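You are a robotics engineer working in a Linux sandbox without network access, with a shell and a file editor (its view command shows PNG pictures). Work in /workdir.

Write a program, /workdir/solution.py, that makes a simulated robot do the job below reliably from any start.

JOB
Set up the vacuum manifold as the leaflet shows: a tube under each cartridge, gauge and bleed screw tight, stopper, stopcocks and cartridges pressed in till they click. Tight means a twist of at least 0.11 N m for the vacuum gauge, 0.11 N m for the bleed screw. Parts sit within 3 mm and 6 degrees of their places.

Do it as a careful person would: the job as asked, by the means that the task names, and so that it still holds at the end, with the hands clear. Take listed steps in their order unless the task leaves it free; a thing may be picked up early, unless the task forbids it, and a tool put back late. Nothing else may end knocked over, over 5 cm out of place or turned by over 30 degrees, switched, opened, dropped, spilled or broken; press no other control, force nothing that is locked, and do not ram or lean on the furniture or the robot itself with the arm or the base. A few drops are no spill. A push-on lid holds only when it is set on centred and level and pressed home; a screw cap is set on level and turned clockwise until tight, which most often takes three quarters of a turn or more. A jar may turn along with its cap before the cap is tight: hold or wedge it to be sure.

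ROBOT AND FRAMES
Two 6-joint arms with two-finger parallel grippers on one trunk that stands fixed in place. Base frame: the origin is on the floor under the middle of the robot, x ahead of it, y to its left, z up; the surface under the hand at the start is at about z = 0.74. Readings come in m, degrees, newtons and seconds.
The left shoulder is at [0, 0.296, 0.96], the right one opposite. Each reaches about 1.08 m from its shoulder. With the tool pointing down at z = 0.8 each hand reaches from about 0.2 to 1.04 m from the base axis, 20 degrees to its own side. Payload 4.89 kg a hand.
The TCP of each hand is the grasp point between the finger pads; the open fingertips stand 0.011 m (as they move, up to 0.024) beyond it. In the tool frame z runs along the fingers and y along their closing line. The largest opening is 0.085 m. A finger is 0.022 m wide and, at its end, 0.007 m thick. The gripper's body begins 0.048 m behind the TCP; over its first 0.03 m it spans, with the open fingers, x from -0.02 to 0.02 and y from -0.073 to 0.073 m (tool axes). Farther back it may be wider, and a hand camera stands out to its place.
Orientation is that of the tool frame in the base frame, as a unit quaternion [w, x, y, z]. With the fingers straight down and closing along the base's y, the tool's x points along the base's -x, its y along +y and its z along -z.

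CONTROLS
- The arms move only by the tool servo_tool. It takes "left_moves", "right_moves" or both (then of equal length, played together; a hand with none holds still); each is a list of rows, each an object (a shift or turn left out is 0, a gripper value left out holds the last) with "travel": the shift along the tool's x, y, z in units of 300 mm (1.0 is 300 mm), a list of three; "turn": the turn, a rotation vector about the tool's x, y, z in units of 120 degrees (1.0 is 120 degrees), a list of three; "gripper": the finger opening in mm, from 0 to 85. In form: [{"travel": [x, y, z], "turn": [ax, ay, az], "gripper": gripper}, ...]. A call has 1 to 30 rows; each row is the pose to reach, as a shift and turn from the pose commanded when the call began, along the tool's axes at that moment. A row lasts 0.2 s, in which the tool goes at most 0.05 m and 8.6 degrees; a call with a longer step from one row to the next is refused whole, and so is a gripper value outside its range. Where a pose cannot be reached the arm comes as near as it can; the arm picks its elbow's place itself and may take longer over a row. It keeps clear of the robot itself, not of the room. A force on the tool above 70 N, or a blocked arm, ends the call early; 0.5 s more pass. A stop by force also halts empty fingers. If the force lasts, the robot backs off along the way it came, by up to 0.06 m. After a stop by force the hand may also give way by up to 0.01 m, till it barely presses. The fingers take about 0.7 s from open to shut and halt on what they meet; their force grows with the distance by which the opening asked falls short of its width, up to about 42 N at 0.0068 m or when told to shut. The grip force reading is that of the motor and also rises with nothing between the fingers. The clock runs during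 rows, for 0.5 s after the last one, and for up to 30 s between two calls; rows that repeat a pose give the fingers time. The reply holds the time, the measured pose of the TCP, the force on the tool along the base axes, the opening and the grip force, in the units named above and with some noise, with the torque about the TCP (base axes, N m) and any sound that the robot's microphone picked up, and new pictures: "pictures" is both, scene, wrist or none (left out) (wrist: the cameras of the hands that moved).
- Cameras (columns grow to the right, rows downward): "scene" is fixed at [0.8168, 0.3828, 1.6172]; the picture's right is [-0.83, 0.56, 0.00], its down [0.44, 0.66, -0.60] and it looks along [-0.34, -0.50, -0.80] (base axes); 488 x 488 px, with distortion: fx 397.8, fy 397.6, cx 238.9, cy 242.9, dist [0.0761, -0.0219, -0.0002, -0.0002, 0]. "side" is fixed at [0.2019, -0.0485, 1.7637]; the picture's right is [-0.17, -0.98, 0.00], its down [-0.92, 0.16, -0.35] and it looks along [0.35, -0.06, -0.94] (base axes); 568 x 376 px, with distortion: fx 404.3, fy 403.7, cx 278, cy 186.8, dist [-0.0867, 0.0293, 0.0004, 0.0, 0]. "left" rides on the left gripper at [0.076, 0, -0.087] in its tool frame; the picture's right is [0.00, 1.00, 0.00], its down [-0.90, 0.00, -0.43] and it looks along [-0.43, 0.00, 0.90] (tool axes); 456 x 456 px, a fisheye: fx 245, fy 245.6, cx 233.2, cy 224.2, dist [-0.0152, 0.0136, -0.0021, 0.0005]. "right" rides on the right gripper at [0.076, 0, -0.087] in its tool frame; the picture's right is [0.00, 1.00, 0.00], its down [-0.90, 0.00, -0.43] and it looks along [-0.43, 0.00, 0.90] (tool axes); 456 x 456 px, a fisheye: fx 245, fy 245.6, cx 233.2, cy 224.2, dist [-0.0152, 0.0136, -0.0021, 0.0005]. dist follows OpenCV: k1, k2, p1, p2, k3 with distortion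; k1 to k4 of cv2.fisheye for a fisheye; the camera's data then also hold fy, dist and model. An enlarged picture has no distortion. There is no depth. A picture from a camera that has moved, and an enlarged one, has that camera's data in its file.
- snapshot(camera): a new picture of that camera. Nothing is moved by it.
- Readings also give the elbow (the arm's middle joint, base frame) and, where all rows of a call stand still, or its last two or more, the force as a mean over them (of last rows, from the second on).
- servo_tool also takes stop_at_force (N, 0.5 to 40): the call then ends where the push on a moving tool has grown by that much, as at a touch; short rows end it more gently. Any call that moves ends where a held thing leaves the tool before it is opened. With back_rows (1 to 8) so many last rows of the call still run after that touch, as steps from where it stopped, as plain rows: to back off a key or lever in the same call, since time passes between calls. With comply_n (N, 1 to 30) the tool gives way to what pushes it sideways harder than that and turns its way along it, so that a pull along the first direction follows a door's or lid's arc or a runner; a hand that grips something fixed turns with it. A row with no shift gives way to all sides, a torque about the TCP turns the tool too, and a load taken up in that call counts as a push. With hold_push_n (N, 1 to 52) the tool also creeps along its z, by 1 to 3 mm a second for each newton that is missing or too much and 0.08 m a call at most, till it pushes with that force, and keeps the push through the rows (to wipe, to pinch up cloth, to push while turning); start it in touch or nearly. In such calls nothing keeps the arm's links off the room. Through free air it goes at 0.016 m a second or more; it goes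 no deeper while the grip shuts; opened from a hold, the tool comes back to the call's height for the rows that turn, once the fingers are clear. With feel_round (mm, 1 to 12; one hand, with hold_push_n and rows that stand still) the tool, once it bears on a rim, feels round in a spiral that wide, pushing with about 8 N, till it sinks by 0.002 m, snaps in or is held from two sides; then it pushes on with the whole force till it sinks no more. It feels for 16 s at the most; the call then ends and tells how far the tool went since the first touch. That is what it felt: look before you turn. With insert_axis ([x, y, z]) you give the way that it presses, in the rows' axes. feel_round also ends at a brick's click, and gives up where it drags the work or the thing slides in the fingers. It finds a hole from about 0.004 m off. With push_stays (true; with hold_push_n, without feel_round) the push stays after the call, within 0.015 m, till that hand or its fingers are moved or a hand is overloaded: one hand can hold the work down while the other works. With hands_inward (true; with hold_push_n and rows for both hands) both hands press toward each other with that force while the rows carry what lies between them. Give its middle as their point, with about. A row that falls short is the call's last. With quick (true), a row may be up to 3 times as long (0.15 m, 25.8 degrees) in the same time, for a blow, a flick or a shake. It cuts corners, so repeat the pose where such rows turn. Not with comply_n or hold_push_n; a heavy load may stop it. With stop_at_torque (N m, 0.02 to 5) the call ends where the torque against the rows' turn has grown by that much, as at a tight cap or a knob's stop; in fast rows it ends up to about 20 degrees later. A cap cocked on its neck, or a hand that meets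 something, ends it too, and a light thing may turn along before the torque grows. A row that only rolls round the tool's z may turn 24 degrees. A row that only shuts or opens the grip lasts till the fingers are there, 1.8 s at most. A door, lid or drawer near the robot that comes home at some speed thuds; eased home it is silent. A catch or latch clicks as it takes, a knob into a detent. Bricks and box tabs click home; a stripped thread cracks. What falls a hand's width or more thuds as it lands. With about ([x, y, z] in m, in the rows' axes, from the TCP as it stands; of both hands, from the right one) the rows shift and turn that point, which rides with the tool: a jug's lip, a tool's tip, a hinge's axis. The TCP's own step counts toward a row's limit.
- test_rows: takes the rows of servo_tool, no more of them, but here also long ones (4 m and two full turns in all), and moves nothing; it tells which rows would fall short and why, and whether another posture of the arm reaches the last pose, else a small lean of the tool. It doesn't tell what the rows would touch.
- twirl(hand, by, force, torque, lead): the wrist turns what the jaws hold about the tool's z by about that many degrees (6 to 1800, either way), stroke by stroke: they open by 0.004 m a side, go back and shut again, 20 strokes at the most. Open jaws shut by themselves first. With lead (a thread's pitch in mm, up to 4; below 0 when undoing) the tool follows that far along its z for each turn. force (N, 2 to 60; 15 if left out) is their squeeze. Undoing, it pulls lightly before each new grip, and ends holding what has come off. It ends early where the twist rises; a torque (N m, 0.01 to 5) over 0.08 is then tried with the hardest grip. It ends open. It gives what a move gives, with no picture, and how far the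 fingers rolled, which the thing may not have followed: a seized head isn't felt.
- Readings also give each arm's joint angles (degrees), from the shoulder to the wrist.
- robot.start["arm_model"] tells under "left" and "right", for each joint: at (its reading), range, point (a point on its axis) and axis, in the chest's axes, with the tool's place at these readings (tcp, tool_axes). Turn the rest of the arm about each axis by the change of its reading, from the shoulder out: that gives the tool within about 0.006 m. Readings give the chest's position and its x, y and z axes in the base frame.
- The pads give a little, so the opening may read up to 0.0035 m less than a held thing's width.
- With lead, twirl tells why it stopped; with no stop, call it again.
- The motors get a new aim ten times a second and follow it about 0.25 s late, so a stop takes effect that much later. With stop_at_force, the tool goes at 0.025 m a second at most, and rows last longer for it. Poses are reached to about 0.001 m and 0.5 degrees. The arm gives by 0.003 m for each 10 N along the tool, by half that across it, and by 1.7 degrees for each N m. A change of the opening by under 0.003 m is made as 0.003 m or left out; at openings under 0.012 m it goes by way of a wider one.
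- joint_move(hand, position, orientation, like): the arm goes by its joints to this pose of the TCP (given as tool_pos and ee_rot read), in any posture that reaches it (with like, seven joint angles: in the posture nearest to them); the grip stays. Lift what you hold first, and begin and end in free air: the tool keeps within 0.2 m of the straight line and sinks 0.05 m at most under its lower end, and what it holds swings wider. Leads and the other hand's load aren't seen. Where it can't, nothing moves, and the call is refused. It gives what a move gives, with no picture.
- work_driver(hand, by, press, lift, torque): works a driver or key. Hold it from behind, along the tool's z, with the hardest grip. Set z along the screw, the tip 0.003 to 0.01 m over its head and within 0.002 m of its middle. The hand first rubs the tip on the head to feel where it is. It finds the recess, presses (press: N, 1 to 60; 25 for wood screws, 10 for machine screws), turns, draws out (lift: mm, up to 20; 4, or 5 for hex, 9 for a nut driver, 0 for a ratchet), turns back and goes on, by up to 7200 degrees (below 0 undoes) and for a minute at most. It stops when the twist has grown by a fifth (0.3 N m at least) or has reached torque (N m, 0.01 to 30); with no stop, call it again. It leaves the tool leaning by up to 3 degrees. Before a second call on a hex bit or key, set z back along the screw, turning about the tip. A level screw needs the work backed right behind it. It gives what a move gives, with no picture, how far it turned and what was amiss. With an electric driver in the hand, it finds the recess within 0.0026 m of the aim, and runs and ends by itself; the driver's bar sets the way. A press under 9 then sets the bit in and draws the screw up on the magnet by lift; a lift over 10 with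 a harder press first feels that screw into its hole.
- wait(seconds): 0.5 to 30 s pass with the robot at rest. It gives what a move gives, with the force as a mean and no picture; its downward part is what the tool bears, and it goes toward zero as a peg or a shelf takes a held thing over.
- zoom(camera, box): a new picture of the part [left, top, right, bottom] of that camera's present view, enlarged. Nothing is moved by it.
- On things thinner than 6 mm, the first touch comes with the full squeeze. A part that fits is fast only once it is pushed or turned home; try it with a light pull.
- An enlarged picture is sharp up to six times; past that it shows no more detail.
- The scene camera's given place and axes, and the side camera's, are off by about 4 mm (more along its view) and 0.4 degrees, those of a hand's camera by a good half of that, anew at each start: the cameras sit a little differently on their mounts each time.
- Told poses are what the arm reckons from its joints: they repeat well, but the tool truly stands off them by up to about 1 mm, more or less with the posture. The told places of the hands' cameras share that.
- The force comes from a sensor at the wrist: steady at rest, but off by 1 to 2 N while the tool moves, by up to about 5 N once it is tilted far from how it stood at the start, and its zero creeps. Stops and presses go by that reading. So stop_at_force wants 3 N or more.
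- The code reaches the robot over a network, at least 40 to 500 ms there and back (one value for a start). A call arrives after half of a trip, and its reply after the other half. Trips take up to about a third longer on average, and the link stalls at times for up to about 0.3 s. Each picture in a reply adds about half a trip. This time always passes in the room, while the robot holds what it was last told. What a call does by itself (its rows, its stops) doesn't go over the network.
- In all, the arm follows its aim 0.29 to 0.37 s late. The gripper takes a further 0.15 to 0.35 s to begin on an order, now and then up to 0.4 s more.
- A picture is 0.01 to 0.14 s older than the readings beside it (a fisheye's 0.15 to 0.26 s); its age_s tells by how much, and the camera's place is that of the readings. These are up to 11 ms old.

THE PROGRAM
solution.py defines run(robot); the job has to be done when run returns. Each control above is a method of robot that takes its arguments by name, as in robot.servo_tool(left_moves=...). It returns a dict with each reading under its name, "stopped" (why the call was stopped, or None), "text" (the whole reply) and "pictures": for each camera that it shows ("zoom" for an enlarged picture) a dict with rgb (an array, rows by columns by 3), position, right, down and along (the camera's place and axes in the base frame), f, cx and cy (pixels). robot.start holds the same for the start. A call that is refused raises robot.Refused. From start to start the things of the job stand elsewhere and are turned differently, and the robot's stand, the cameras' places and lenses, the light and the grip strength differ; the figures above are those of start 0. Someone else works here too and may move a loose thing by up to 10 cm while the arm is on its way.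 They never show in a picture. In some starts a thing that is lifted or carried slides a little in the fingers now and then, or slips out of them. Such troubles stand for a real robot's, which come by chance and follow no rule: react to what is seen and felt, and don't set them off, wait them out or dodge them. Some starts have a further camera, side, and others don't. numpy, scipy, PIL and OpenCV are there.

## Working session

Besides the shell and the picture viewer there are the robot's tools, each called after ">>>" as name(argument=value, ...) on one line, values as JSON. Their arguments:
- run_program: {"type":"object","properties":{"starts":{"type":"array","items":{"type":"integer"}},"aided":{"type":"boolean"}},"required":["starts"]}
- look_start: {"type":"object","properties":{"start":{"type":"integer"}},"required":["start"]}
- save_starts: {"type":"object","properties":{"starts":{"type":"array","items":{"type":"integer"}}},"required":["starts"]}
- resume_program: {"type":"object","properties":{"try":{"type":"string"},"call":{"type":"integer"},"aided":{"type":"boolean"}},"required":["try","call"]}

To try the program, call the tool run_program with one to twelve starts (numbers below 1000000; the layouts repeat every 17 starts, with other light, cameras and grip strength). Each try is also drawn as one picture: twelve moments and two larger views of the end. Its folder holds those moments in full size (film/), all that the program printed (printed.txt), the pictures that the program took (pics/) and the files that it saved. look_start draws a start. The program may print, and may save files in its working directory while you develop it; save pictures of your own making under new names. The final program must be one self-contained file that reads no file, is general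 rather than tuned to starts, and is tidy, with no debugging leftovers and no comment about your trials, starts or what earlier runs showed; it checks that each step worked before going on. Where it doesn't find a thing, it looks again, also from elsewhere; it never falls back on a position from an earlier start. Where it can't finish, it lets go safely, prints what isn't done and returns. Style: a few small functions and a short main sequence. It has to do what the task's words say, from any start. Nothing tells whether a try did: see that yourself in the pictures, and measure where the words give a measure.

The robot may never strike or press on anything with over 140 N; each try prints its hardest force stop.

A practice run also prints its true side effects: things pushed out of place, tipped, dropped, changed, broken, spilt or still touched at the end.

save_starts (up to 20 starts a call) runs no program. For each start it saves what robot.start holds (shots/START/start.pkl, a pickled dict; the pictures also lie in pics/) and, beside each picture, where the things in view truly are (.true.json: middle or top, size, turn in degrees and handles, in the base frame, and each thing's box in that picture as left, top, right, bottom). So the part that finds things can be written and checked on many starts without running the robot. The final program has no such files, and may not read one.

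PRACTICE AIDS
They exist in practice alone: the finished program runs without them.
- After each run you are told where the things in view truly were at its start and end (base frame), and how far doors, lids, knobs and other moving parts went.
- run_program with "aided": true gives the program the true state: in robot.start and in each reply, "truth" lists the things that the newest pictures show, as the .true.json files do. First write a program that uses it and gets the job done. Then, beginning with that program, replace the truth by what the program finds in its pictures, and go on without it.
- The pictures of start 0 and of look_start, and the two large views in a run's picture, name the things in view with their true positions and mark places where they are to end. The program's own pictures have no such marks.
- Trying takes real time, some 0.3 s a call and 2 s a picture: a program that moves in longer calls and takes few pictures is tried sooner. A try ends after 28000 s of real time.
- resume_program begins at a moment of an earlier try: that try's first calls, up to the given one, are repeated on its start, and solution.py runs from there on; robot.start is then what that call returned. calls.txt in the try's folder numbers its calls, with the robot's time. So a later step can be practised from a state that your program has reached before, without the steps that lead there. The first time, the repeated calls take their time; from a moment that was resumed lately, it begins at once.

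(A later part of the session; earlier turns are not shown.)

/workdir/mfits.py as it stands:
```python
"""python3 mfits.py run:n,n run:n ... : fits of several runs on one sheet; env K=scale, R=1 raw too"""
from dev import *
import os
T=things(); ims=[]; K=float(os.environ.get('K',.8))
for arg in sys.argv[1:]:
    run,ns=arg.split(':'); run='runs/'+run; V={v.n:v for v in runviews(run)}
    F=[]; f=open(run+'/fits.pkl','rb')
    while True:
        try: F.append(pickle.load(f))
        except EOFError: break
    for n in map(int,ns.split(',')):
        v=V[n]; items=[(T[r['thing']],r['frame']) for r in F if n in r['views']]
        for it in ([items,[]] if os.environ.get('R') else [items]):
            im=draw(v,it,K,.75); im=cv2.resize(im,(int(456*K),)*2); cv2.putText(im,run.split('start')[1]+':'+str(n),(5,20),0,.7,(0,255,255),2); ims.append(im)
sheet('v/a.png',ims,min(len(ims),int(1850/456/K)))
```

```bash
cd /workdir && ./cx 028_start10 "TROUBLE the gauge is not tight" 9 14 1 | cut -c1-330; grep -h "twirled" runs/028*/log.txt | tr '\n' ';' | sed 's/## twirled//g'
```

```text
220 452.6s l n3 -> (716.2 89.1 902.6 -90.2 150.0) gap 39.7 F[ 0.2 0.5 -0.7] 
221 455.3s l n16 saf=5 -> (716.2 89.3 892.7 -90.0 150.0) gap 39.7 F[0.9 0.4 0.1] STOP 11 force |
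## touch gauge 4.55
222 456.9s l n2 -> (716.2 89.3 892.8 -90.0 150.0) gap 56.3 F[ 0.7 0.4 -0.2] 
223 459.0s l n7 saf=6 -> (715.3 78.3 896.2 -89.8 179.7) gap 56.3 F[-0.4 0. -0.3] 
224 538.5s l twirl hand=left by=1440 force=25 torque=0.17 lead=1.5 -> (714.9 79.2 894.2 144.3 179.7) gap 58.4 F[ 0.1 -0.7 -0.9] the twist at the wrist rose to the torque 
## twirled gauge True 2.55
225 540.2s l n2 -> (714.9 79.2 894.2 144.3 179.7) gap 55.7 F[ 0.2 -0.6 -1.1] 
226 542.2s l n7 -> (714.8 79.3 959.8 144.3 179.7) gap 55.7 F[-0.3 -0.2 -1.1] 
## TROUBLE the gauge is not tight
## plan gauge left seat w 40 room 16.52 (716.0 78.0 895.9 149.8 179.7)
227 543.8s l n3 -> (716.1 77.9 940.9 149.9 179.7) gap 66.4 F[ 0. -0.1 -0.5] 
229 545.5s l n5 -> (741.3 121.3 956.0 149.9 179.7) gap 66.4 F[-0.1 -0.5 -1.1] 
## measure gauge 0.66 0.67 0.36 0.36 (715.1 79.1 846.9 45.3 0.3) was (715.7 78.0 851.5 44.8 0.3)
## plan gauge left seat w 40 room 11.97 (715.4 79.1 891.3 150.3 179.7)
231 548.0s l n5 -> (716.1 79.4 936.3 150.5 179.7) gap 56.3 F[-0.1 0.1 -0.3] 
232 550.2s l n8 saf=8 -> (715.7 79.4 899.7 150.5 179.6) gap 56.3 F[-0.1 -0.3 -0.4] 
233 552.3s l n7 saf=6 -> (715.2 79.4 891.4 150.5 179.7) gap 56.3 F[-0.4 0.2 -0.5] 
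234 554.5s l n2 -> (715.2 79.2 891.6 150.5 179.7) gap 40.0 F[-0.6 0.3 2.1] 
235 555.8s l n3 -> (715.2 79.2 891.6 150.5 179.7) gap 40.0 F[-0.3 0.1 -0.4] 
236 557.2s l n6 saf=5 -> (715.0 79.3 891.6 150.5 179.7) gap 40.0 F[-0.1 0.2 -0.1] STOP 4 force |
## touch gauge -0.01
237 569.5s l twirl hand=left by=1440 force=25 torque=0.17 lead=1.5 -> (714.9 79.2 891.8 146.8 179.7) gap 58.4 F[-0.1 0.2 -0.6] the twist at the wrist rose to the torque a
## twirled gauge True 0.19
--
 gauge True 2.55; gauge True 0.19; bleed screw False 3.30; bleed screw True 1.32; gauge True 1.63; gauge True 2.95; gauge True 0.56; bleed screw False 2.05; bleed screw True -0.56; gauge True 2.72; gauge True -0.03; bleed screw False -4.63; gauge True 1.00; bleed screw False 2.76; bleed screw True 1.15; gauge False 18.39; gauge True 0.50; bleed screw False 2.88; bleed screw True 0.31; gauge True 1.43; bleed screw False 0.92; gauge True 3.39; gauge True 1.51; bleed screw False 2.80; bleed screw True -0.17; gauge True 4.22; gauge True -0.20; bleed screw False 2.77; bleed screw True 0.13; gauge True 2.88; gauge True 1.82; bleed screw False 1.54; bleed screw True 0.44; gauge True 1.70; bleed screw False 3.15; bleed screw True 1.38;
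```

```bash
cd /workdir && grep -h " twirl " runs/028_start{10,12,13,16,19,21}/log.txt | sed -E 's/hand=\w+ by=1440 force=25 torque=0.17 lead=1.5//; s/F\[[^]]*\] T\[[^]]*\]//' | cut -c1-420 | head -24
```

```text
224 538.5s l twirl  -> (714.9 79.2 894.2 yaw 144.3 tilt 179.7) gap 58.4  the twist at the wrist rose to the torque asked for fingers rolled: 1055.0 | strokes: 8 | stopped: the twist at the wrist rose to the torque asked for
237 569.5s l twirl  -> (714.9 79.2 891.8 yaw 146.8 tilt 179.7) gap 58.4  the twist at the wrist rose to the torque asked for fingers rolled: 1.0 | strokes: 2 | stopped: the twist at the wrist rose to the torque asked for
257 665.2s r twirl  -> (715.1 -158.3 895.2 yaw 40.2 tilt 179.4) gap 41.3   fingers rolled: 950.0 | strokes: 6
258 731.2s r twirl  -> (714.1 -160.1 893.7 yaw 40.2 tilt 179.1) gap 41.3   fingers rolled: 900.0 | strokes: 6
271 785.9s r twirl  -> (715.0 -159.4 890.5 yaw 125.4 tilt 179.9) gap 39.2  the twist at the wrist rose to the torque asked for fingers rolled: 322.0 | strokes: 4 | stopped: the twist at the wrist rose to the torque asked for
208 482.1s r twirl  -> (699.7 74.7 894.0 yaw 145.9 tilt 179.5) gap 59.6  the twist at the wrist rose to the torque asked for fingers rolled: 1055.0 | strokes: 8 | stopped: the twist at the wrist rose to the torque asked for
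221 514.8s r twirl  -> (700.5 74.0 891.6 yaw 145.6 tilt 179.8) gap 58.4  the twist at the wrist rose to the torque asked for fingers rolled: 1.0 | strokes: 2 | stopped: the twist at the wrist rose to the torque asked for
281 702.1s l twirl  -> (707.9 -164.5 892.5 yaw -7.5 tilt 179.7) gap 41.3   fingers rolled: 1000.0 | strokes: 7
282 767.8s l twirl  -> (709.3 -164.7 891.2 yaw -7.0 tilt 179.5) gap 39.2   fingers rolled: 900.0 | strokes: 6
297 823.2s r twirl  -> (707.8 -164.3 890.7 yaw 125.7 tilt 179.9) gap 39.2  the twist at the wrist rose to the torque asked for fingers rolled: 277.0 | strokes: 4 | stopped: the twist at the wrist rose to the torque asked for
195 500.8s r twirl  -> (716.0 78.4 894.9 yaw 147.2 tilt 179.2) gap 58.0  the twist at the wrist rose to the torque asked for fingers rolled: 1054.0 | strokes: 8 | stopped: the twist at the wrist rose to the torque asked for
208 535.0s r twirl  -> (715.6 78.5 893.1 yaw 146.8 tilt 179.8) gap 58.4  the twist at the wrist rose to the torque asked for fingers rolled: 0.0 | strokes: 2 | stopped: the twist at the wrist rose to the torque asked for
241 661.4s r twirl  -> (715.3 -160.5 900.1 yaw 40.1 tilt 179.6) gap 41.3   fingers rolled: 950.0 | strokes: 6
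242 727.4s r twirl  -> (714.7 -160.3 897.0 yaw 40.2 tilt 179.0) gap 39.2   fingers rolled: 900.0 | strokes: 6
302 620.3s l twirl  -> (615.7 79.8 893.5 yaw 141.5 tilt 179.1) gap 58.8  the twist at the wrist rose to the torque asked for fingers rolled: 1055.0 | strokes: 8 | stopped: the twist at the wrist rose to the torque asked for
417 896.2s l twirl  -> (614.0 -158.3 892.3 yaw -10.1 tilt 179.5) gap 39.2   fingers rolled: 1000.0 | strokes: 7
418 961.6s l twirl  -> (615.0 -159.2 890.5 yaw -10.1 tilt 179.3) gap 39.2   fingers rolled: 900.0 | strokes: 6
216 482.1s r twirl  -> (664.2 30.0 897.7 yaw 147.5 tilt 179.6) gap 58.9  the twist at the wrist rose to the torque asked for fingers rolled: 1057.0 | strokes: 8 | stopped: the twist at the wrist rose to the torque asked for
229 512.0s r twirl  -> (663.6 30.0 893.7 yaw 146.8 tilt 179.8) gap 58.9  the twist at the wrist rose to the torque asked for fingers rolled: 1.0 | strokes: 2 | stopped: the twist at the wrist rose to the torque asked for
248 603.1s r twirl  -> (665.0 -207.4 896.0 yaw 40.2 tilt 179.6) gap 41.2   fingers rolled: 950.0 | strokes: 6
249 666.2s r twirl  -> (665.4 -208.5 894.3 yaw 40.2 tilt 179.1) gap 39.1   fingers rolled: 900.0 | strokes: 6
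262 721.7s r twirl  -> (664.8 -208.0 891.5 yaw 128.2 tilt 179.2) gap 39.1  the twist at the wrist rose to the torque asked for fingers rolled: 330.0 | strokes: 4 | stopped: the twist at the wrist rose to the torque asked for
265 681.0s l twirl  -> (599.4 107.4 890.0 yaw 16.2 tilt 179.2) gap 58.5   fingers rolled: 970.0 | strokes: 6
266 708.4s l twirl  -> (599.8 106.9 890.3 yaw 135.0 tilt 179.2) gap 59.5  the twist at the wrist rose to the torque asked for fingers rolled: 107.0 | strokes: 3 | stopped: the twist at the wrist rose to the torque asked for
```

```bash
cd /workdir && ./lg 028_start13 "===== bleed" 75 170 | cut -c1-170
```

```text
## ===== bleed screw call 210 t 539.20
## plan bleed screw right seat w 28 room 34.79 (767.3 -478.0 780.3 154.3 159.7)
211 543.6s r n16 -> (765.7 -462.7 822.9 154.2 159.6) gap 52.4 F[-0.3 0.8 -0.3] 
213 546.0s r n5 -> (788.7 -415.4 822.1 154.2 159.6) gap 52.0 F[ 0.1 0.6 -0.7] 
## measure bleed screw 0.71 0.31 0.71 0.70 (769.9 -482.2 739.7 -0.2 0.1) was (764.0 -490.4 740.1 45.3 17.7)
## plan bleed screw right seat w 28 room 33.10 (761.6 -473.7 779.1 134.8 149.9)
215 549.1s r n6 -> (744.9 -458.1 818.1 134.6 149.9) gap 52.0 F[ 0.3 0.1 -0.5] 
217 551.4s r n5 -> (775.4 -417.1 831.1 134.8 149.9) gap 52.0 F[ 0.9 -0.1 -1.6] 
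## measure bleed screw 0.67 0.65 0.67 0.66 (769.2 -481.1 739.9 -0.4 0.2) was (769.9 -482.2 739.7 -0.2 0.1)
## plan bleed screw right seat w 28 room 33.73 (760.9 -472.6 779.3 134.6 149.9)
219 554.3s r n5 -> (745.1 -456.3 818.4 134.6 149.8) gap 43.2 F[ 0.5 0.1 -0.5] 
220 556.8s r n8 saf=8 -> (758.1 -469.8 786.9 134.6 149.7) gap 43.2 F[0. 0.3 0.2] 
221 559.1s r n7 saf=6 -> (760.9 -472.4 779.4 134.6 149.8) gap 43.2 F[ 0.6 0.5 -0.7] 
222 561.4s r n2 -> (760.9 -472.8 779.6 134.3 149.9) gap 27.6 F[-0.2 0.6 0.2] 
223 562.9s r n3 -> (760.7 -472.9 793.6 134.4 149.9) gap 27.6 F[ 0.7 -0.2 -2.2] 
224 565.0s r n6 -> (744.7 -456.7 832.2 134.4 149.9) gap 27.6 F[ 0.7 0.7 -1.2] 
225 568.5s r n12 -> (713.7 -149.3 910.8 89.7 149.8) gap 27.6 F[-0.4 0.6 -1.4] 
## carrier lid 0.87 (715.9 -40.4 830.8 -90.1 0.0) d[-1.2 0.4 -0.9 | -0.0 0.0 0.0]
## held bleed screw 0.55 d[-0.0 -0.2 -0.3 | 0.1 0.0 0.0] gap 27.60
229 571.2s r n3 -> (715.6 -147.8 902.0 89.7 149.9) gap 27.6 F[-0.2 1.2 -1.9] 
230 573.6s r n16 saf=5 -> (715.3 -147.1 894.2 89.8 149.9) gap 27.6 F[-0.1 1.8 -1.3] STOP 8 force |
## touch bleed screw 6.96
231 580.2s r n8 hold_push_n=10 insert_axis=[0.5011611226351435, 0.000631794666733354, 0.8653537600279908] feel_round=4 -> (713.9 -146.3 894.6 88.0 149.7) gap 27.6 F[ 2.8 
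## felt bleed screw 7.36 d[-2.3 -1.7 -7.2 | -0.4 -0.2 1.3]
232 581.9s r n4 -> (713.9 -146.4 908.3 88.1 149.7) gap 27.6 F[-1. 1.3 -4.5] 
## TROUBLE the bleed screw caught on its way in
233 583.5s r n3 -> (715.5 -148.4 908.8 89.4 150.2) gap 27.6 F[ 0.1 1.2 -3.7] 
## carrier lid 0.50 (715.3 -42.9 841.3 -89.7 0.0) d[2.5 -0.6 10.5 | 0.0 -0.0 0.5]
## held bleed screw 0.52 d[-0.0 -0.1 0.4 | 0.0 -0.0 0.0] gap 27.60
237 586.2s r n3 -> (716.0 -150.0 912.9 90.0 150.2) gap 27.2 F[-0.7 0.9 -4.1] 
238 589.6s r n16 saf=5 -> (716.2 -150.3 899.8 90.0 149.8) gap 27.2 F[-1. 0.7 -3.2] STOP 13 force |
## touch bleed screw 1.67
239 591.3s r n2 -> (716.2 -150.3 899.9 90.0 149.8) gap 43.2 F[-0.7 0.3 -0.9] 
240 593.6s r n7 saf=6 -> (715.8 -161.9 903.3 90.2 179.8) gap 43.2 F[ 0.5 0.2 -0.4] 
241 661.4s r twirl hand=right by=1440 force=25 torque=0.17 lead=1.5 -> (715.3 -160.5 900.1 40.1 179.6) gap 41.3 F[-0.7 0.8 -0.6] fingers rolled: 950.0 | strokes: 6
242 727.4s r twirl hand=right by=1440 force=25 torque=0.17 lead=1.5 -> (714.7 -160.3 897.0 40.2 179.0) gap 39.2 F[ 0.1 0.2 -1.3] fingers rolled: 900.0 | strokes: 6
## twirled bleed screw False -4.63
243 728.7s r n2 -> (714.8 -160.3 897.0 40.2 179.0) gap 43.2 F[ 0.2 0.1 -1.1] 
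244 731.0s r n7 -> (715.2 -159.5 962.2 40.2 179.0) gap 43.2 F[-0.2 0.2 -1.6] 
## TROUBLE the bleed screw is not tight
## plan bleed screw right seat w 28 room 10.08 (716.1 -162.0 902.6 45.3 179.7)
245 732.7s r n3 -> (716.6 -162.0 947.8 45.5 180.0) gap 53.2 F[-0.2 0.3 -1. ] 
247 735.0s r n5 -> (751.8 -197.3 962.4 45.4 180.0) gap 53.2 F[-0.8 0.2 -1. ] 
## measure bleed screw 0.47 0.38 0.74 0.78 (714.4 -159.8 847.5 -0.4 0.2) was (716.0 -162.1 860.0 -44.7 0.3)
## plan bleed screw right seat w 28 room 7.90 (714.5 -159.8 890.1 59.6 179.8)
249 737.8s r n5 -> (714.2 -159.8 935.5 59.5 179.9) gap 43.2 F[-0.5 -0.5 -0.8] 
250 740.4s r n8 saf=8 -> (714.6 -160.0 898.0 59.5 179.9) gap 43.2 F[-0.9 0.6 -1.1] 
251 742.5s r n6 saf=6 -> (714.4 -159.8 890.2 59.5 179.9) gap 43.2 F[-0.2 0.3 -0.7] 
252 744.4s r n2 -> (714.8 -160.0 890.4 59.5 179.9) gap 28.1 F[ 1.3 -0.8 -0.2] 
253 745.9s r n3 -> (714.5 -159.9 903.3 59.5 179.6) gap 28.1 F[-1.2 -0.3 -4.8] 
254 747.8s r n5 -> (714.9 -159.8 949.1 59.5 179.9) gap 28.1 F[ 0. 0.4 -4.9] 
255 750.1s r n7 -> (717.1 -162.1 923.3 90.4 179.7) gap 27.6 F[-0.8 -0.1 -3.8] 
## carrier lid 0.48 (715.9 -44.3 850.0 -89.1 0.0) d[1.3 0.6 8.7 | -0.0 -0.0 0.6]
258 754.7s r n14 -> (400.2 -340.1 1099.4 -179.9 179.8) gap 25.6 F[-0.7 -0.5 -5.3] 
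259 758.9s l n16 -> (775.7 -10.3 1058.1 -150.1 175.9) gap 85.3 F[ 0.4 0.7 -0.6] 
## sight lid 0.18 (733.5 -9.8 841.3 -93.5 0.0)
261 762.4s l n10 -> (833.1 74.5 1048.4 -90.2 176.0) gap 85.3 F[ 1.1 0.9 -0.3] 
## sight lid 0.20 (778.2 -46.7 841.3 -88.3 0.0)
263 766.0s l n10 -> (583.1 74.6 1048.2 -90.2 176.0) gap 85.3 F[ 0.2 1.1 -0.3] 
## sight lid 0.28 (643.8 -71.5 841.3 90.3 0.0)
265 769.4s l n9 -> (774.9 -79.6 1028.3 -90.7 163.0) gap 85.3 F[ 0.8 1. -1.6] 
## sight lid 0.26 (936.8 -257.7 841.3 76.7 0.0)
267 772.4s l n7 -> (583.1 -125.3 1048.4 -90.0 175.9) gap 85.3 F[ 0.9 0.8 -0.5] 
## sight lid 0.27 (642.6 -81.8 841.3 90.1 0.0)
269 776.6s l n13 -> (832.6 264.9 1048.1 -90.0 175.9) gap 85.3 F[ 0. 0.6 -0.6] 
## sight lid 0.21 (777.8 57.0 841.3 -89.0 0.0)
271 779.9s l n9 -> (583.1 264.8 1047.8 -90.0 175.9) gap 85.3 F[ 0.4 0.9 -0.6] 
## sight lid 0.19 (701.3 318.6 841.3 -179.7 0.0)
273 784.7s l n16 -> (731.1 -222.3 984.5 -91.2 148.1) gap 85.3 F[ 0.9 1.8 -1.6] 
## sight lid 0.38 (1005.5 -494.3 841.3 -89.9 0.0)
275 787.8s l n7 -> (542.8 -263.8 1024.5 -90.6 162.5) gap 85.3 F[ 0.7 0.9 -1.1] 
## sight lid 0.22 (635.7 -233.8 841.3 -0.4 0.0)
277 791.2s l n9 -> (645.0 -14.7 1049.5 -90.8 163.4) gap 85.3 F[-0.1 0.8 -1.3] 
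## sight lid 0.20 (730.7 82.9 841.3 2.7 0.0)
279 794.5s l n8 -> (611.2 -222.3 1040.8 -61.4 162.0) gap 85.3 F[ 0.8 0.4 -1.5] 
```

```bash
cd /workdir && ./lg 028_start16 "===== bleed" 75 150 | cut -c1-150
```

```text
## ===== bleed screw call 304 t 623.70
## plan bleed screw right seat w 28 room 44.12 (406.5 -262.0 782.6 -180.0 179.9)
305 627.2s l n13 -> (399.8 340.1 1100.1 -179.9 179.7) gap 55.6 F[-0.2 0.2 0. ] 
306 629.9s r n10 -> (406.7 -261.5 825.5 179.8 179.8) gap 52.8 F[0.3 0.2 0.6] 
308 631.7s r n5 -> (406.4 -210.8 840.5 179.8 179.8) gap 52.8 F[-0.2 -0.5 -0.1] 
## measure bleed screw 0.69 0.70 0.70 0.70 (406.5 -259.7 746.2 -0.0 0.1) was (406.5 -262.1 740.0 0.0 0.1)
## plan bleed screw right seat w 28 room 48.65 (406.5 -259.7 788.8 180.0 179.9)
310 633.8s r n4 -> (406.5 -258.9 832.4 179.8 179.8) gap 42.8 F[-0.3 0.4 0.4] 
311 636.1s r n8 saf=8 -> (406.6 -258.8 796.1 179.8 179.9) gap 42.8 F[0.2 0.9 0.4] 
312 638.0s r n6 saf=6 -> (406.9 -259.8 787.9 179.8 179.8) gap 42.8 F[-0.2 1.1 0.7] 
313 639.7s r n2 -> (406.9 -259.8 788.1 179.8 179.8) gap 26.7 F[-0.4 1. 1.4] 
314 641.0s r n3 -> (406.6 -259.5 802.5 179.8 179.8) gap 26.7 F[ 0.4 -0.2 -0.4] 
315 641.5s r n6 -> (406.5 -259.5 804.2 179.8 179.8) gap 0.0 F[ 0.5 -0.3 -0.3] STOP 1 (right hand): the held thing left the tool; STOP 1 (right hand): 
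## TROUBLE the bleed screw slipped from the fingers
316 643.5s r n6 -> (475.7 -259.3 948.1 179.8 176.2) gap 84.8 F[ 0.3 0.2 -0.7] 
## plan bleed screw right shift w 31 room 54.67 (418.4 -238.0 770.6 172.0 179.9)
318 651.7s r n6 -> (418.2 -237.6 815.7 172.2 179.8) gap 51.9 F[0.6 0.7 0. ] 
320 653.5s r n5 -> (425.0 -188.4 830.9 172.2 179.8) gap 51.9 F[ 0.2 -0.7 -0.6] 
## measure bleed screw 0.62 0.62 0.63 0.63 (414.8 -253.0 759.5 81.8 89.8) was (416.2 -253.3 754.2 -97.0 90.1)
## plan bleed screw right pass w 16 room 44.71 (414.7 -253.6 770.7 -98.3 164.8)
322 658.3s r n15 -> (412.9 -265.2 814.3 -98.4 164.9) gap 36.0 F[ 0.6 1.8 -1. ] 
324 660.1s r n5 -> (462.6 -276.4 828.5 -98.4 164.9) gap 36.0 F[ 0.5 1.5 -0.8] 
## measure bleed screw 0.29 0.29 0.59 0.59 (422.7 -255.3 757.8 -99.6 90.3) was (414.8 -253.0 759.5 81.8 89.8)
## plan bleed screw right shift w 28 room 48.70 (425.7 -235.5 770.3 -98.8 179.7)
326 663.5s r n5 -> (425.7 -235.5 815.6 -98.6 179.7) gap 48.0 F[ 0.1 0.4 -0.1] 
328 665.3s r n5 -> (376.4 -227.6 830.6 -98.6 179.7) gap 48.0 F[ 0.4 -0.2 -1. ] 
## measure bleed screw 0.58 0.58 0.58 0.58 (422.6 -254.9 760.2 -99.5 90.3) was (422.7 -255.3 757.8 -99.6 90.3)
## plan bleed screw right pass w 16 room 40.79 (422.5 -255.4 771.4 -98.7 165.3)
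330 667.9s r n5 -> (421.0 -267.3 815.6 -98.7 165.2) gap 36.0 F[ 0.4 1.5 -1.7] 
332 669.7s r n5 -> (469.7 -278.1 829.6 -98.7 165.3) gap 36.0 F[ 0.5 1.8 -1.3] 
## measure bleed screw 0.53 0.53 0.53 0.53 (422.7 -256.5 759.0 -99.6 90.3) was (422.6 -254.9 760.2 -99.5 90.3)
## plan bleed screw right pass w 16 room 38.97 (422.6 -257.0 770.2 -98.8 165.3)
334 672.1s r n5 -> (421.0 -268.2 813.4 -98.7 165.3) gap 26.0 F[ 1.2 1.6 -0.9] 
335 674.4s r n8 saf=8 -> (422.3 -258.8 778.2 -98.7 165.3) gap 26.0 F[-0.1 1.3 -0.2] 
336 676.5s r n7 saf=6 -> (422.5 -256.7 770.6 -98.7 165.3) gap 26.0 F[ 0.2 1.1 -0.2] 
337 678.0s r n2 -> (422.7 -256.6 769.6 -98.7 165.2) gap 9.7 F[ 0.9 1.2 -0.5] 
338 679.5s r n2 -> (422.7 -256.6 769.6 -98.7 165.2) gap 26.5 F[ 0.8 1.5 -0.5] 
339 681.0s r n4 -> (420.5 -268.5 813.8 -98.7 165.2) gap 26.5 F[ 0.3 1.4 -1.2] 
## TROUBLE the fingers did not close on the bleed screw
## plan bleed screw right pass w 16 room 38.97 (422.6 -257.0 770.2 81.2 165.3)
340 685.1s r n13 -> (420.7 -268.7 813.9 163.8 164.9) gap 36.4 F[ 1.3 1.6 -0.8] 
341 688.4s r n13 -> (420.7 -268.5 813.5 81.2 165.2) gap 36.4 F[ 0.5 1.7 -1.4] 
343 690.3s r n5 -> (469.8 -279.9 828.3 81.3 165.2) gap 36.4 F[ 0.5 1.8 -1.3] 
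## measure bleed screw 0.29 0.26 0.68 0.67 (420.5 -245.4 760.1 -99.6 90.1) was (422.7 -256.5 759.0 -99.6 90.3)
## plan bleed screw right pass w 16 room 46.58 (420.4 -246.0 771.4 79.5 165.1)
345 692.9s r n5 -> (418.0 -257.4 814.9 79.4 165.2) gap 26.5 F[ 1. 2.1 -0.6] 
346 695.4s r n8 saf=8 -> (419.9 -248.0 779.1 79.2 165.2) gap 26.5 F[ 0.9 1.7 -0.7] 
347 697.5s r n7 saf=6 -> (420.3 -245.7 771.6 79.2 165.2) gap 26.5 F[ 1. 0.7 -0.5] 
348 699.0s r n2 -> (420.4 -245.7 771.6 79.7 165.2) gap 16.0 F[ 1.1 1.6 -1.1] 
349 700.3s r n3 -> (420.3 -245.8 785.2 79.8 165.2) gap 16.0 F[ 0.3 1.8 -2. ] 
350 702.2s r n6 -> (417.7 -257.7 828.3 79.8 165.2) gap 16.0 F[ 0.8 2.3 -2.2] 
## held bleed screw 0.36 d[0.0 -0.3 2.5 | -0.0 -0.0 -0.1] gap 16.00
352 705.1s r n10 -> (454.8 -59.7 841.5 115.2 127.4) gap 16.0 F[ 1.9 4. -4. ] 
## held bleed screw 0.32 d[0.0 -0.2 0.6 | 0.0 0.0 -0.2] gap 16.00
## slid 0 0.42 d[0.0 -0.3 0.0 | 0.3 -1.0 -1.8]
354 710.9s l n24 -> (418.0 10.7 884.4 26.2 126.8) gap 52.8 F[ 0.2 -2.5 -1.6] 
356 712.7s l n5 -> (424.9 -6.6 933.6 26.2 126.8) gap 52.8 F[-0.5 -2. -1.9] 
## offered bleed screw 0.74 d[4.3 -1.7 -2.1 | 0.5 -1.8 0.1]
358 714.7s l n5 -> (421.1 10.9 881.4 25.7 128.1) gap 42.8 F[-0.3 -3. -0.8] 
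359 717.0s l n8 saf=8 -> (434.3 -15.4 858.9 25.7 128.1) gap 42.8 F[-0.3 -2.1 -1.7] 
360 718.9s l n6 saf=6 -> (436.7 -20.3 853.2 25.8 128.5) gap 42.8 F[-0.2 -1.8 -1.4] 
361 720.6s l n2 -> (436.7 -20.2 853.1 25.7 128.6) gap 26.0 F[-0.7 -1.1 -0.7] 
362 722.1s r n2 -> (454.8 -60.1 841.7 115.1 127.4) gap 26.0 F[ 1.7 3.7 -2.2] 
363 724.2s r n7 -> (476.3 -106.8 880.9 115.1 127.4) gap 26.0 F[ 1.6 4. -2. ] 
364 727.8s r n14 -> (399.8 -340.2 1100.0 179.8 179.7) gap 26.0 F[0.3 0.3 0. ] 
365 732.9s l n20 -> (615.0 -159.0 912.1 89.6 179.8) gap 26.0 F[-0.2 0.3 -0.6] 
## carrier lid 0.91 (615.8 -38.4 830.2 -90.2 0.0) d[-2.0 0.5 -0.3 | 0.0 0.0 0.1]
## held bleed screw 0.76 d[-0.0 0.1 -0.5 | -0.0 -0.0 0.0] gap 26.00
369 734.7s l n3 -> (615.5 -157.3 904.0 89.6 179.8) gap 26.0 F[-0.1 -0.3 -0.6] 
370 737.1s l n16 saf=5 -> (615.3 -157.5 896.3 89.6 179.7) gap 26.0 F[0.3 0.4 0.4] STOP 9 force |
## touch bleed screw 6.88
371 754.4s l n8 hold_push_n=10 insert_axis=[-0.0013984197856422248, 0.00424520292069961, 0.9999900112872455] feel_round=4 -> (615.0 -157.3 896.1 89.5 
## felt bleed screw 6.68 d[0.1 -0.4 -6.7 | -0.3 -0.6 0.2]
372 755.9s l n4 -> (615.1 -155.8 907.8 89.5 179.6) gap 26.0 F[-0.3 0. -0.5] 
## TROUBLE the bleed screw caught on its way in
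```

```bash
cd /workdir && N=1 ./lg 028_start11 "===== bleed" 70 130 | grep -v sight | head -50; grep -h "touch bleed\|touch gauge\|felt bleed\|felt gauge" runs/028*/log.txt | awk '{print $2,$3,$(NF>6?5:NF)}' | tr '\n' ';'
```

```text
## ===== bleed screw call 217 t 614.40
## plan bleed screw right seat w 28 room 16.16 (651.9 -468.7 781.3 166.4 172.0)
## measure bleed screw 0.76 0.24 0.76 0.75 (655.8 -471.1 738.6 -0.1 0.1) was (642.9 -471.6 740.1 0.5 20.5)
## plan bleed screw right seat w 28 room 16.91 (649.8 -469.5 780.4 164.9 164.9)
## measure bleed screw 0.76 0.75 0.76 0.75 (656.3 -471.5 738.6 -0.4 0.1) was (655.8 -471.1 738.6 -0.1 0.1)
## plan bleed screw right seat w 28 room 17.25 (650.3 -469.9 780.4 164.6 164.9)
## TROUBLE the bleed screw slipped from the fingers
## plan bleed screw right shift w 28 room 33.17 (637.8 -497.4 769.6 -146.1 168.0)
## measure bleed screw 0.64 0.59 0.64 0.62 (656.3 -490.3 752.2 31.8 90.5) was (656.3 -489.2 753.3 -155.7 89.8)
## plan bleed screw right shift w 28 room 34.41 (632.2 -502.6 768.2 -145.7 168.0)
## plan bleed screw right shift w 28 room 28.63 (438.5 -225.2 766.7 79.3 180.0)
## measure bleed screw 0.61 0.60 0.61 0.61 (439.0 -246.6 752.0 79.8 89.7) was (434.8 -244.9 754.1 -10.7 90.0)
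## plan bleed screw right shift w 28 room 24.18 (442.6 -227.0 764.8 79.7 179.7)
## plan bleed screw right shift w 28 room 28.61 (438.5 -225.2 766.7 79.7 180.0)
## measure bleed screw 0.62 0.61 0.62 0.62 (438.0 -245.7 752.4 79.8 89.7) was (434.9 -244.9 754.1 169.7 90.0)
## plan bleed screw right shift w 28 room 25.35 (441.6 -226.1 765.1 79.7 179.7)
## plan bleed screw right shift w 28 room 28.61 (438.5 -225.2 766.7 79.7 180.0)
## measure bleed screw 0.58 0.57 0.58 0.59 (438.7 -245.6 752.6 79.8 89.7) was (434.9 -244.9 754.1 169.7 90.0)
## plan bleed screw right shift w 28 room 24.74 (442.2 -226.0 765.3 79.9 179.7)
## plan bleed screw right shift w 28 room 28.60 (438.4 -225.2 766.7 79.9 180.0)
## measure bleed screw 0.62 0.62 0.62 0.62 (438.6 -245.4 752.2 80.1 89.7) was (434.9 -244.9 754.1 169.9 90.0)
## plan bleed screw right shift w 28 room 24.92 (442.0 -225.7 764.9 80.2 179.7)
## plan bleed screw right shift w 28 room 28.58 (438.4 -225.2 766.7 80.2 180.0)
## measure bleed screw 0.59 0.58 0.59 0.58 (438.5 -245.3 752.2 170.3 90.0) was (435.0 -244.9 754.1 170.2 90.0)
## plan bleed screw right shift w 28 room 25.04 (441.9 -225.6 764.8 80.3 180.0)
## plan bleed screw right shift w 28 room 28.58 (438.4 -225.2 766.7 80.3 180.0)
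## measure bleed screw 0.61 0.60 0.61 0.61 (438.3 -246.4 751.2 80.3 89.7) was (435.0 -244.9 754.1 170.3 90.0)
## plan bleed screw right shift w 28 room 25.21 (441.5 -226.7 763.9 80.7 179.7)
## plan bleed screw right shift w 28 room 28.56 (438.4 -225.2 766.7 80.7 180.0)
## measure bleed screw 0.55 0.61 0.61 0.62 (439.9 -245.1 752.8 80.4 89.7) was (435.1 -244.9 754.1 -9.3 90.0)
## plan bleed screw right shift w 28 room 23.90 (443.0 -225.4 765.5 80.8 179.7)
## plan bleed screw right shift w 28 room 28.55 (438.4 -225.2 766.7 80.8 180.0)
## measure bleed screw 0.61 0.60 0.61 0.61 (439.5 -245.6 752.8 80.6 89.7) was (435.2 -245.0 754.1 -9.2 90.0)
## plan bleed screw right shift w 28 room 24.22 (442.6 -225.9 765.5 81.3 179.7)
## plan bleed screw right shift w 28 room 28.53 (438.3 -225.2 766.7 81.3 180.0)
## measure bleed screw 0.61 0.60 0.61 0.61 (439.6 -245.4 753.1 81.3 89.7) was (435.3 -245.0 754.1 -8.7 90.0)
## plan bleed screw right shift w 28 room 24.24 (442.6 -225.7 765.8 81.3 179.7)
## TROUBLE the bleed screw slipped from the fingers
## plan bleed screw right shift w 31 room 2.83 (437.5 -148.1 770.2 76.4 179.5)
## measure bleed screw 0.63 0.63 0.63 0.64 (422.8 -146.4 752.7 167.8 90.1) was (422.3 -144.4 754.0 170.5 90.5)
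## plan bleed screw right shift w 31 room 4.49 (438.0 -150.0 769.0 76.7 179.9)
## ===== stopper call 385 t 1024.70
## plan stopper right shift w 13 room 4.49 (755.5 -311.8 781.1 56.3 176.2)
## measure stopper 0.14 0.14 0.69 0.68 (769.7 -307.3 744.8 0.0 0.1) was (768.4 -292.4 756.8 -121.0 63.8)
## plan stopper right seat w 13 room 6.19 (769.8 -307.3 782.0 60.0 179.9)
## measure stopper 0.74 0.74 0.74 0.74 (769.5 -307.3 744.2 -0.0 0.1) was (769.7 -307.3 744.8 0.0 0.1)
## plan stopper right seat w 13 room 5.61 (769.6 -307.2 781.5 60.0 179.9)
## carrier lid 0.59 (667.7 -83.1 832.4 -91.3 0.0) d[-0.1 0.2 1.1 | 0.0 0.0 0.2]
## held stopper 0.33 d[0.0 0.2 2.0 | -0.0 -0.0 0.0] gap 12.90
## touch stopper 6.74
touch gauge 4.55;touch gauge -0.01;touch bleed 5.90;touch bleed 1.92;touch gauge 10.03;felt gauge d[0.6;touch gauge 3.75;touch gauge 0.46;touch bleed 6.05;touch bleed -0.06;touch gauge 3.32;touch gauge -0.23;touch bleed 6.96;felt bleed 7.36;touch bleed 1.67;touch gauge 3.10;touch bleed 6.36;touch bleed 1.25;touch gauge 3.69;touch gauge 1.60;touch bleed 6.28;touch bleed 0.81;touch gauge 3.33;touch bleed 6.88;felt bleed 6.68;touch bleed 6.82;felt bleed 6.92;touch bleed 6.93;felt bleed 7.23;touch bleed 6.71;felt bleed 6.81;touch bleed 5.92;touch gauge 4.59;touch gauge 1.41;touch bleed 6.50;felt bleed 6.40;touch bleed 0.93;touch gauge 4.02;touch gauge -0.30;touch bleed 6.07;touch bleed 0.43;touch gauge 4.08;touch gauge 1.82;touch bleed 6.04;touch bleed 0.74;touch gauge 6.60;felt gauge d[-0.7;touch bleed 6.15;touch bleed 1.38;
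```

```bash
cd /workdir && K=1 python3 mfits.py 028_start16:307,309,319,321 028_start11:219,221; grep "mount" runs/028_start16/log.txt; grep -h "## measure" runs/028_start16/log.txt | head -20 | cut -c1-120
```

```text
## mount [ 74.05   2.4  -82.26] 0.82
## mount [ 76.   0. -87.] 0.35
## measure rack 0.21 (722.1 -17.0 740.2 yaw -88.5 tilt 0.0) was (721.1 -16.4 740.0 yaw -87.5 tilt 0.0)
## measure rack 0.84 (723.4 -22.7 747.0 yaw 92.6 tilt 0.0) was (723.1 -22.0 740.0 yaw 92.5 tilt 0.0)
## measure rack 0.78 0.78 (612.1 -43.0 756.1 yaw 89.1 tilt 0.1) was (611.3 -43.1 756.6 yaw 89.2 tilt 0.1)
## measure tube 1 0.65 (590.1 198.8 743.6 yaw -10.0 tilt 0.7) was (589.1 199.0 744.0 yaw -10.0 tilt 0.0)
## measure tube 2 0.62 (627.3 192.6 744.4 yaw -10.0 tilt 0.5) was (626.5 192.4 744.0 yaw -10.0 tilt 0.0)
## measure tube 2 0.63 (627.2 192.8 744.4 yaw -10.0 tilt 0.7) was (627.3 192.6 744.4 yaw -10.0 tilt 0.5)
## measure tube 3 0.59 (664.8 186.1 744.3 yaw -10.0 tilt 0.6) was (664.0 185.8 744.0 yaw -10.0 tilt 0.0)
## measure tube 4 0.59 (701.9 179.5 744.1 yaw -10.0 tilt 0.5) was (701.4 179.2 744.0 yaw -10.0 tilt 0.0)
## measure tube 5 0.61 (739.9 173.1 743.9 yaw -10.0 tilt 0.5) was (738.8 172.6 744.0 yaw -10.0 tilt 0.0)
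## measure lid 0.27 (404.6 -60.9 739.4 yaw 73.9 tilt 0.0) was (404.0 -60.4 740.0 yaw 73.8 tilt 0.0)
## measure lid 0.89 (411.1 -62.6 739.5 yaw 74.1 tilt 0.0) was (411.5 -63.2 740.0 yaw 74.0 tilt 0.0)
## measure gauge 0.24 0.24 0.72 0.71 (882.6 2.7 740.5 yaw -0.5 tilt 0.2) was (910.1 26.2 750.9 yaw -146.5 tilt 63.8)
## measure gauge 0.65 0.65 0.65 0.65 (882.4 1.9 739.5 yaw -0.4 tilt 0.2) was (882.6 2.7 740.5 yaw -0.5 tilt 0.2)
## measure bleed screw 0.69 0.70 0.70 0.70 (406.5 -259.7 746.2 yaw -0.0 tilt 0.1) was (406.5 -262.1 740.0 yaw 0.0 tilt 0
## measure bleed screw 0.62 0.62 0.63 0.63 (414.8 -253.0 759.5 yaw 81.8 tilt 89.8) was (416.2 -253.3 754.2 yaw -97.0 til
## measure bleed screw 0.29 0.29 0.59 0.59 (422.7 -255.3 757.8 yaw -99.6 tilt 90.3) was (414.8 -253.0 759.5 yaw 81.8 til
## measure bleed screw 0.58 0.58 0.58 0.58 (422.6 -254.9 760.2 yaw -99.5 tilt 90.3) was (422.7 -255.3 757.8 yaw -99.6 ti
## measure bleed screw 0.53 0.53 0.53 0.53 (422.7 -256.5 759.0 yaw -99.6 tilt 90.3) was (422.6 -254.9 760.2 yaw -99.5 ti
## measure bleed screw 0.29 0.26 0.68 0.67 (420.5 -245.4 760.1 yaw -99.6 tilt 90.1) was (422.7 -256.5 759.0 yaw -99.6 ti
## measure bleed screw 0.75 0.73 0.75 0.74 (741.1 -104.3 739.3 yaw -0.0 tilt 0.2) was (740.4 -103.5 740.0 yaw -135.7 til
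```

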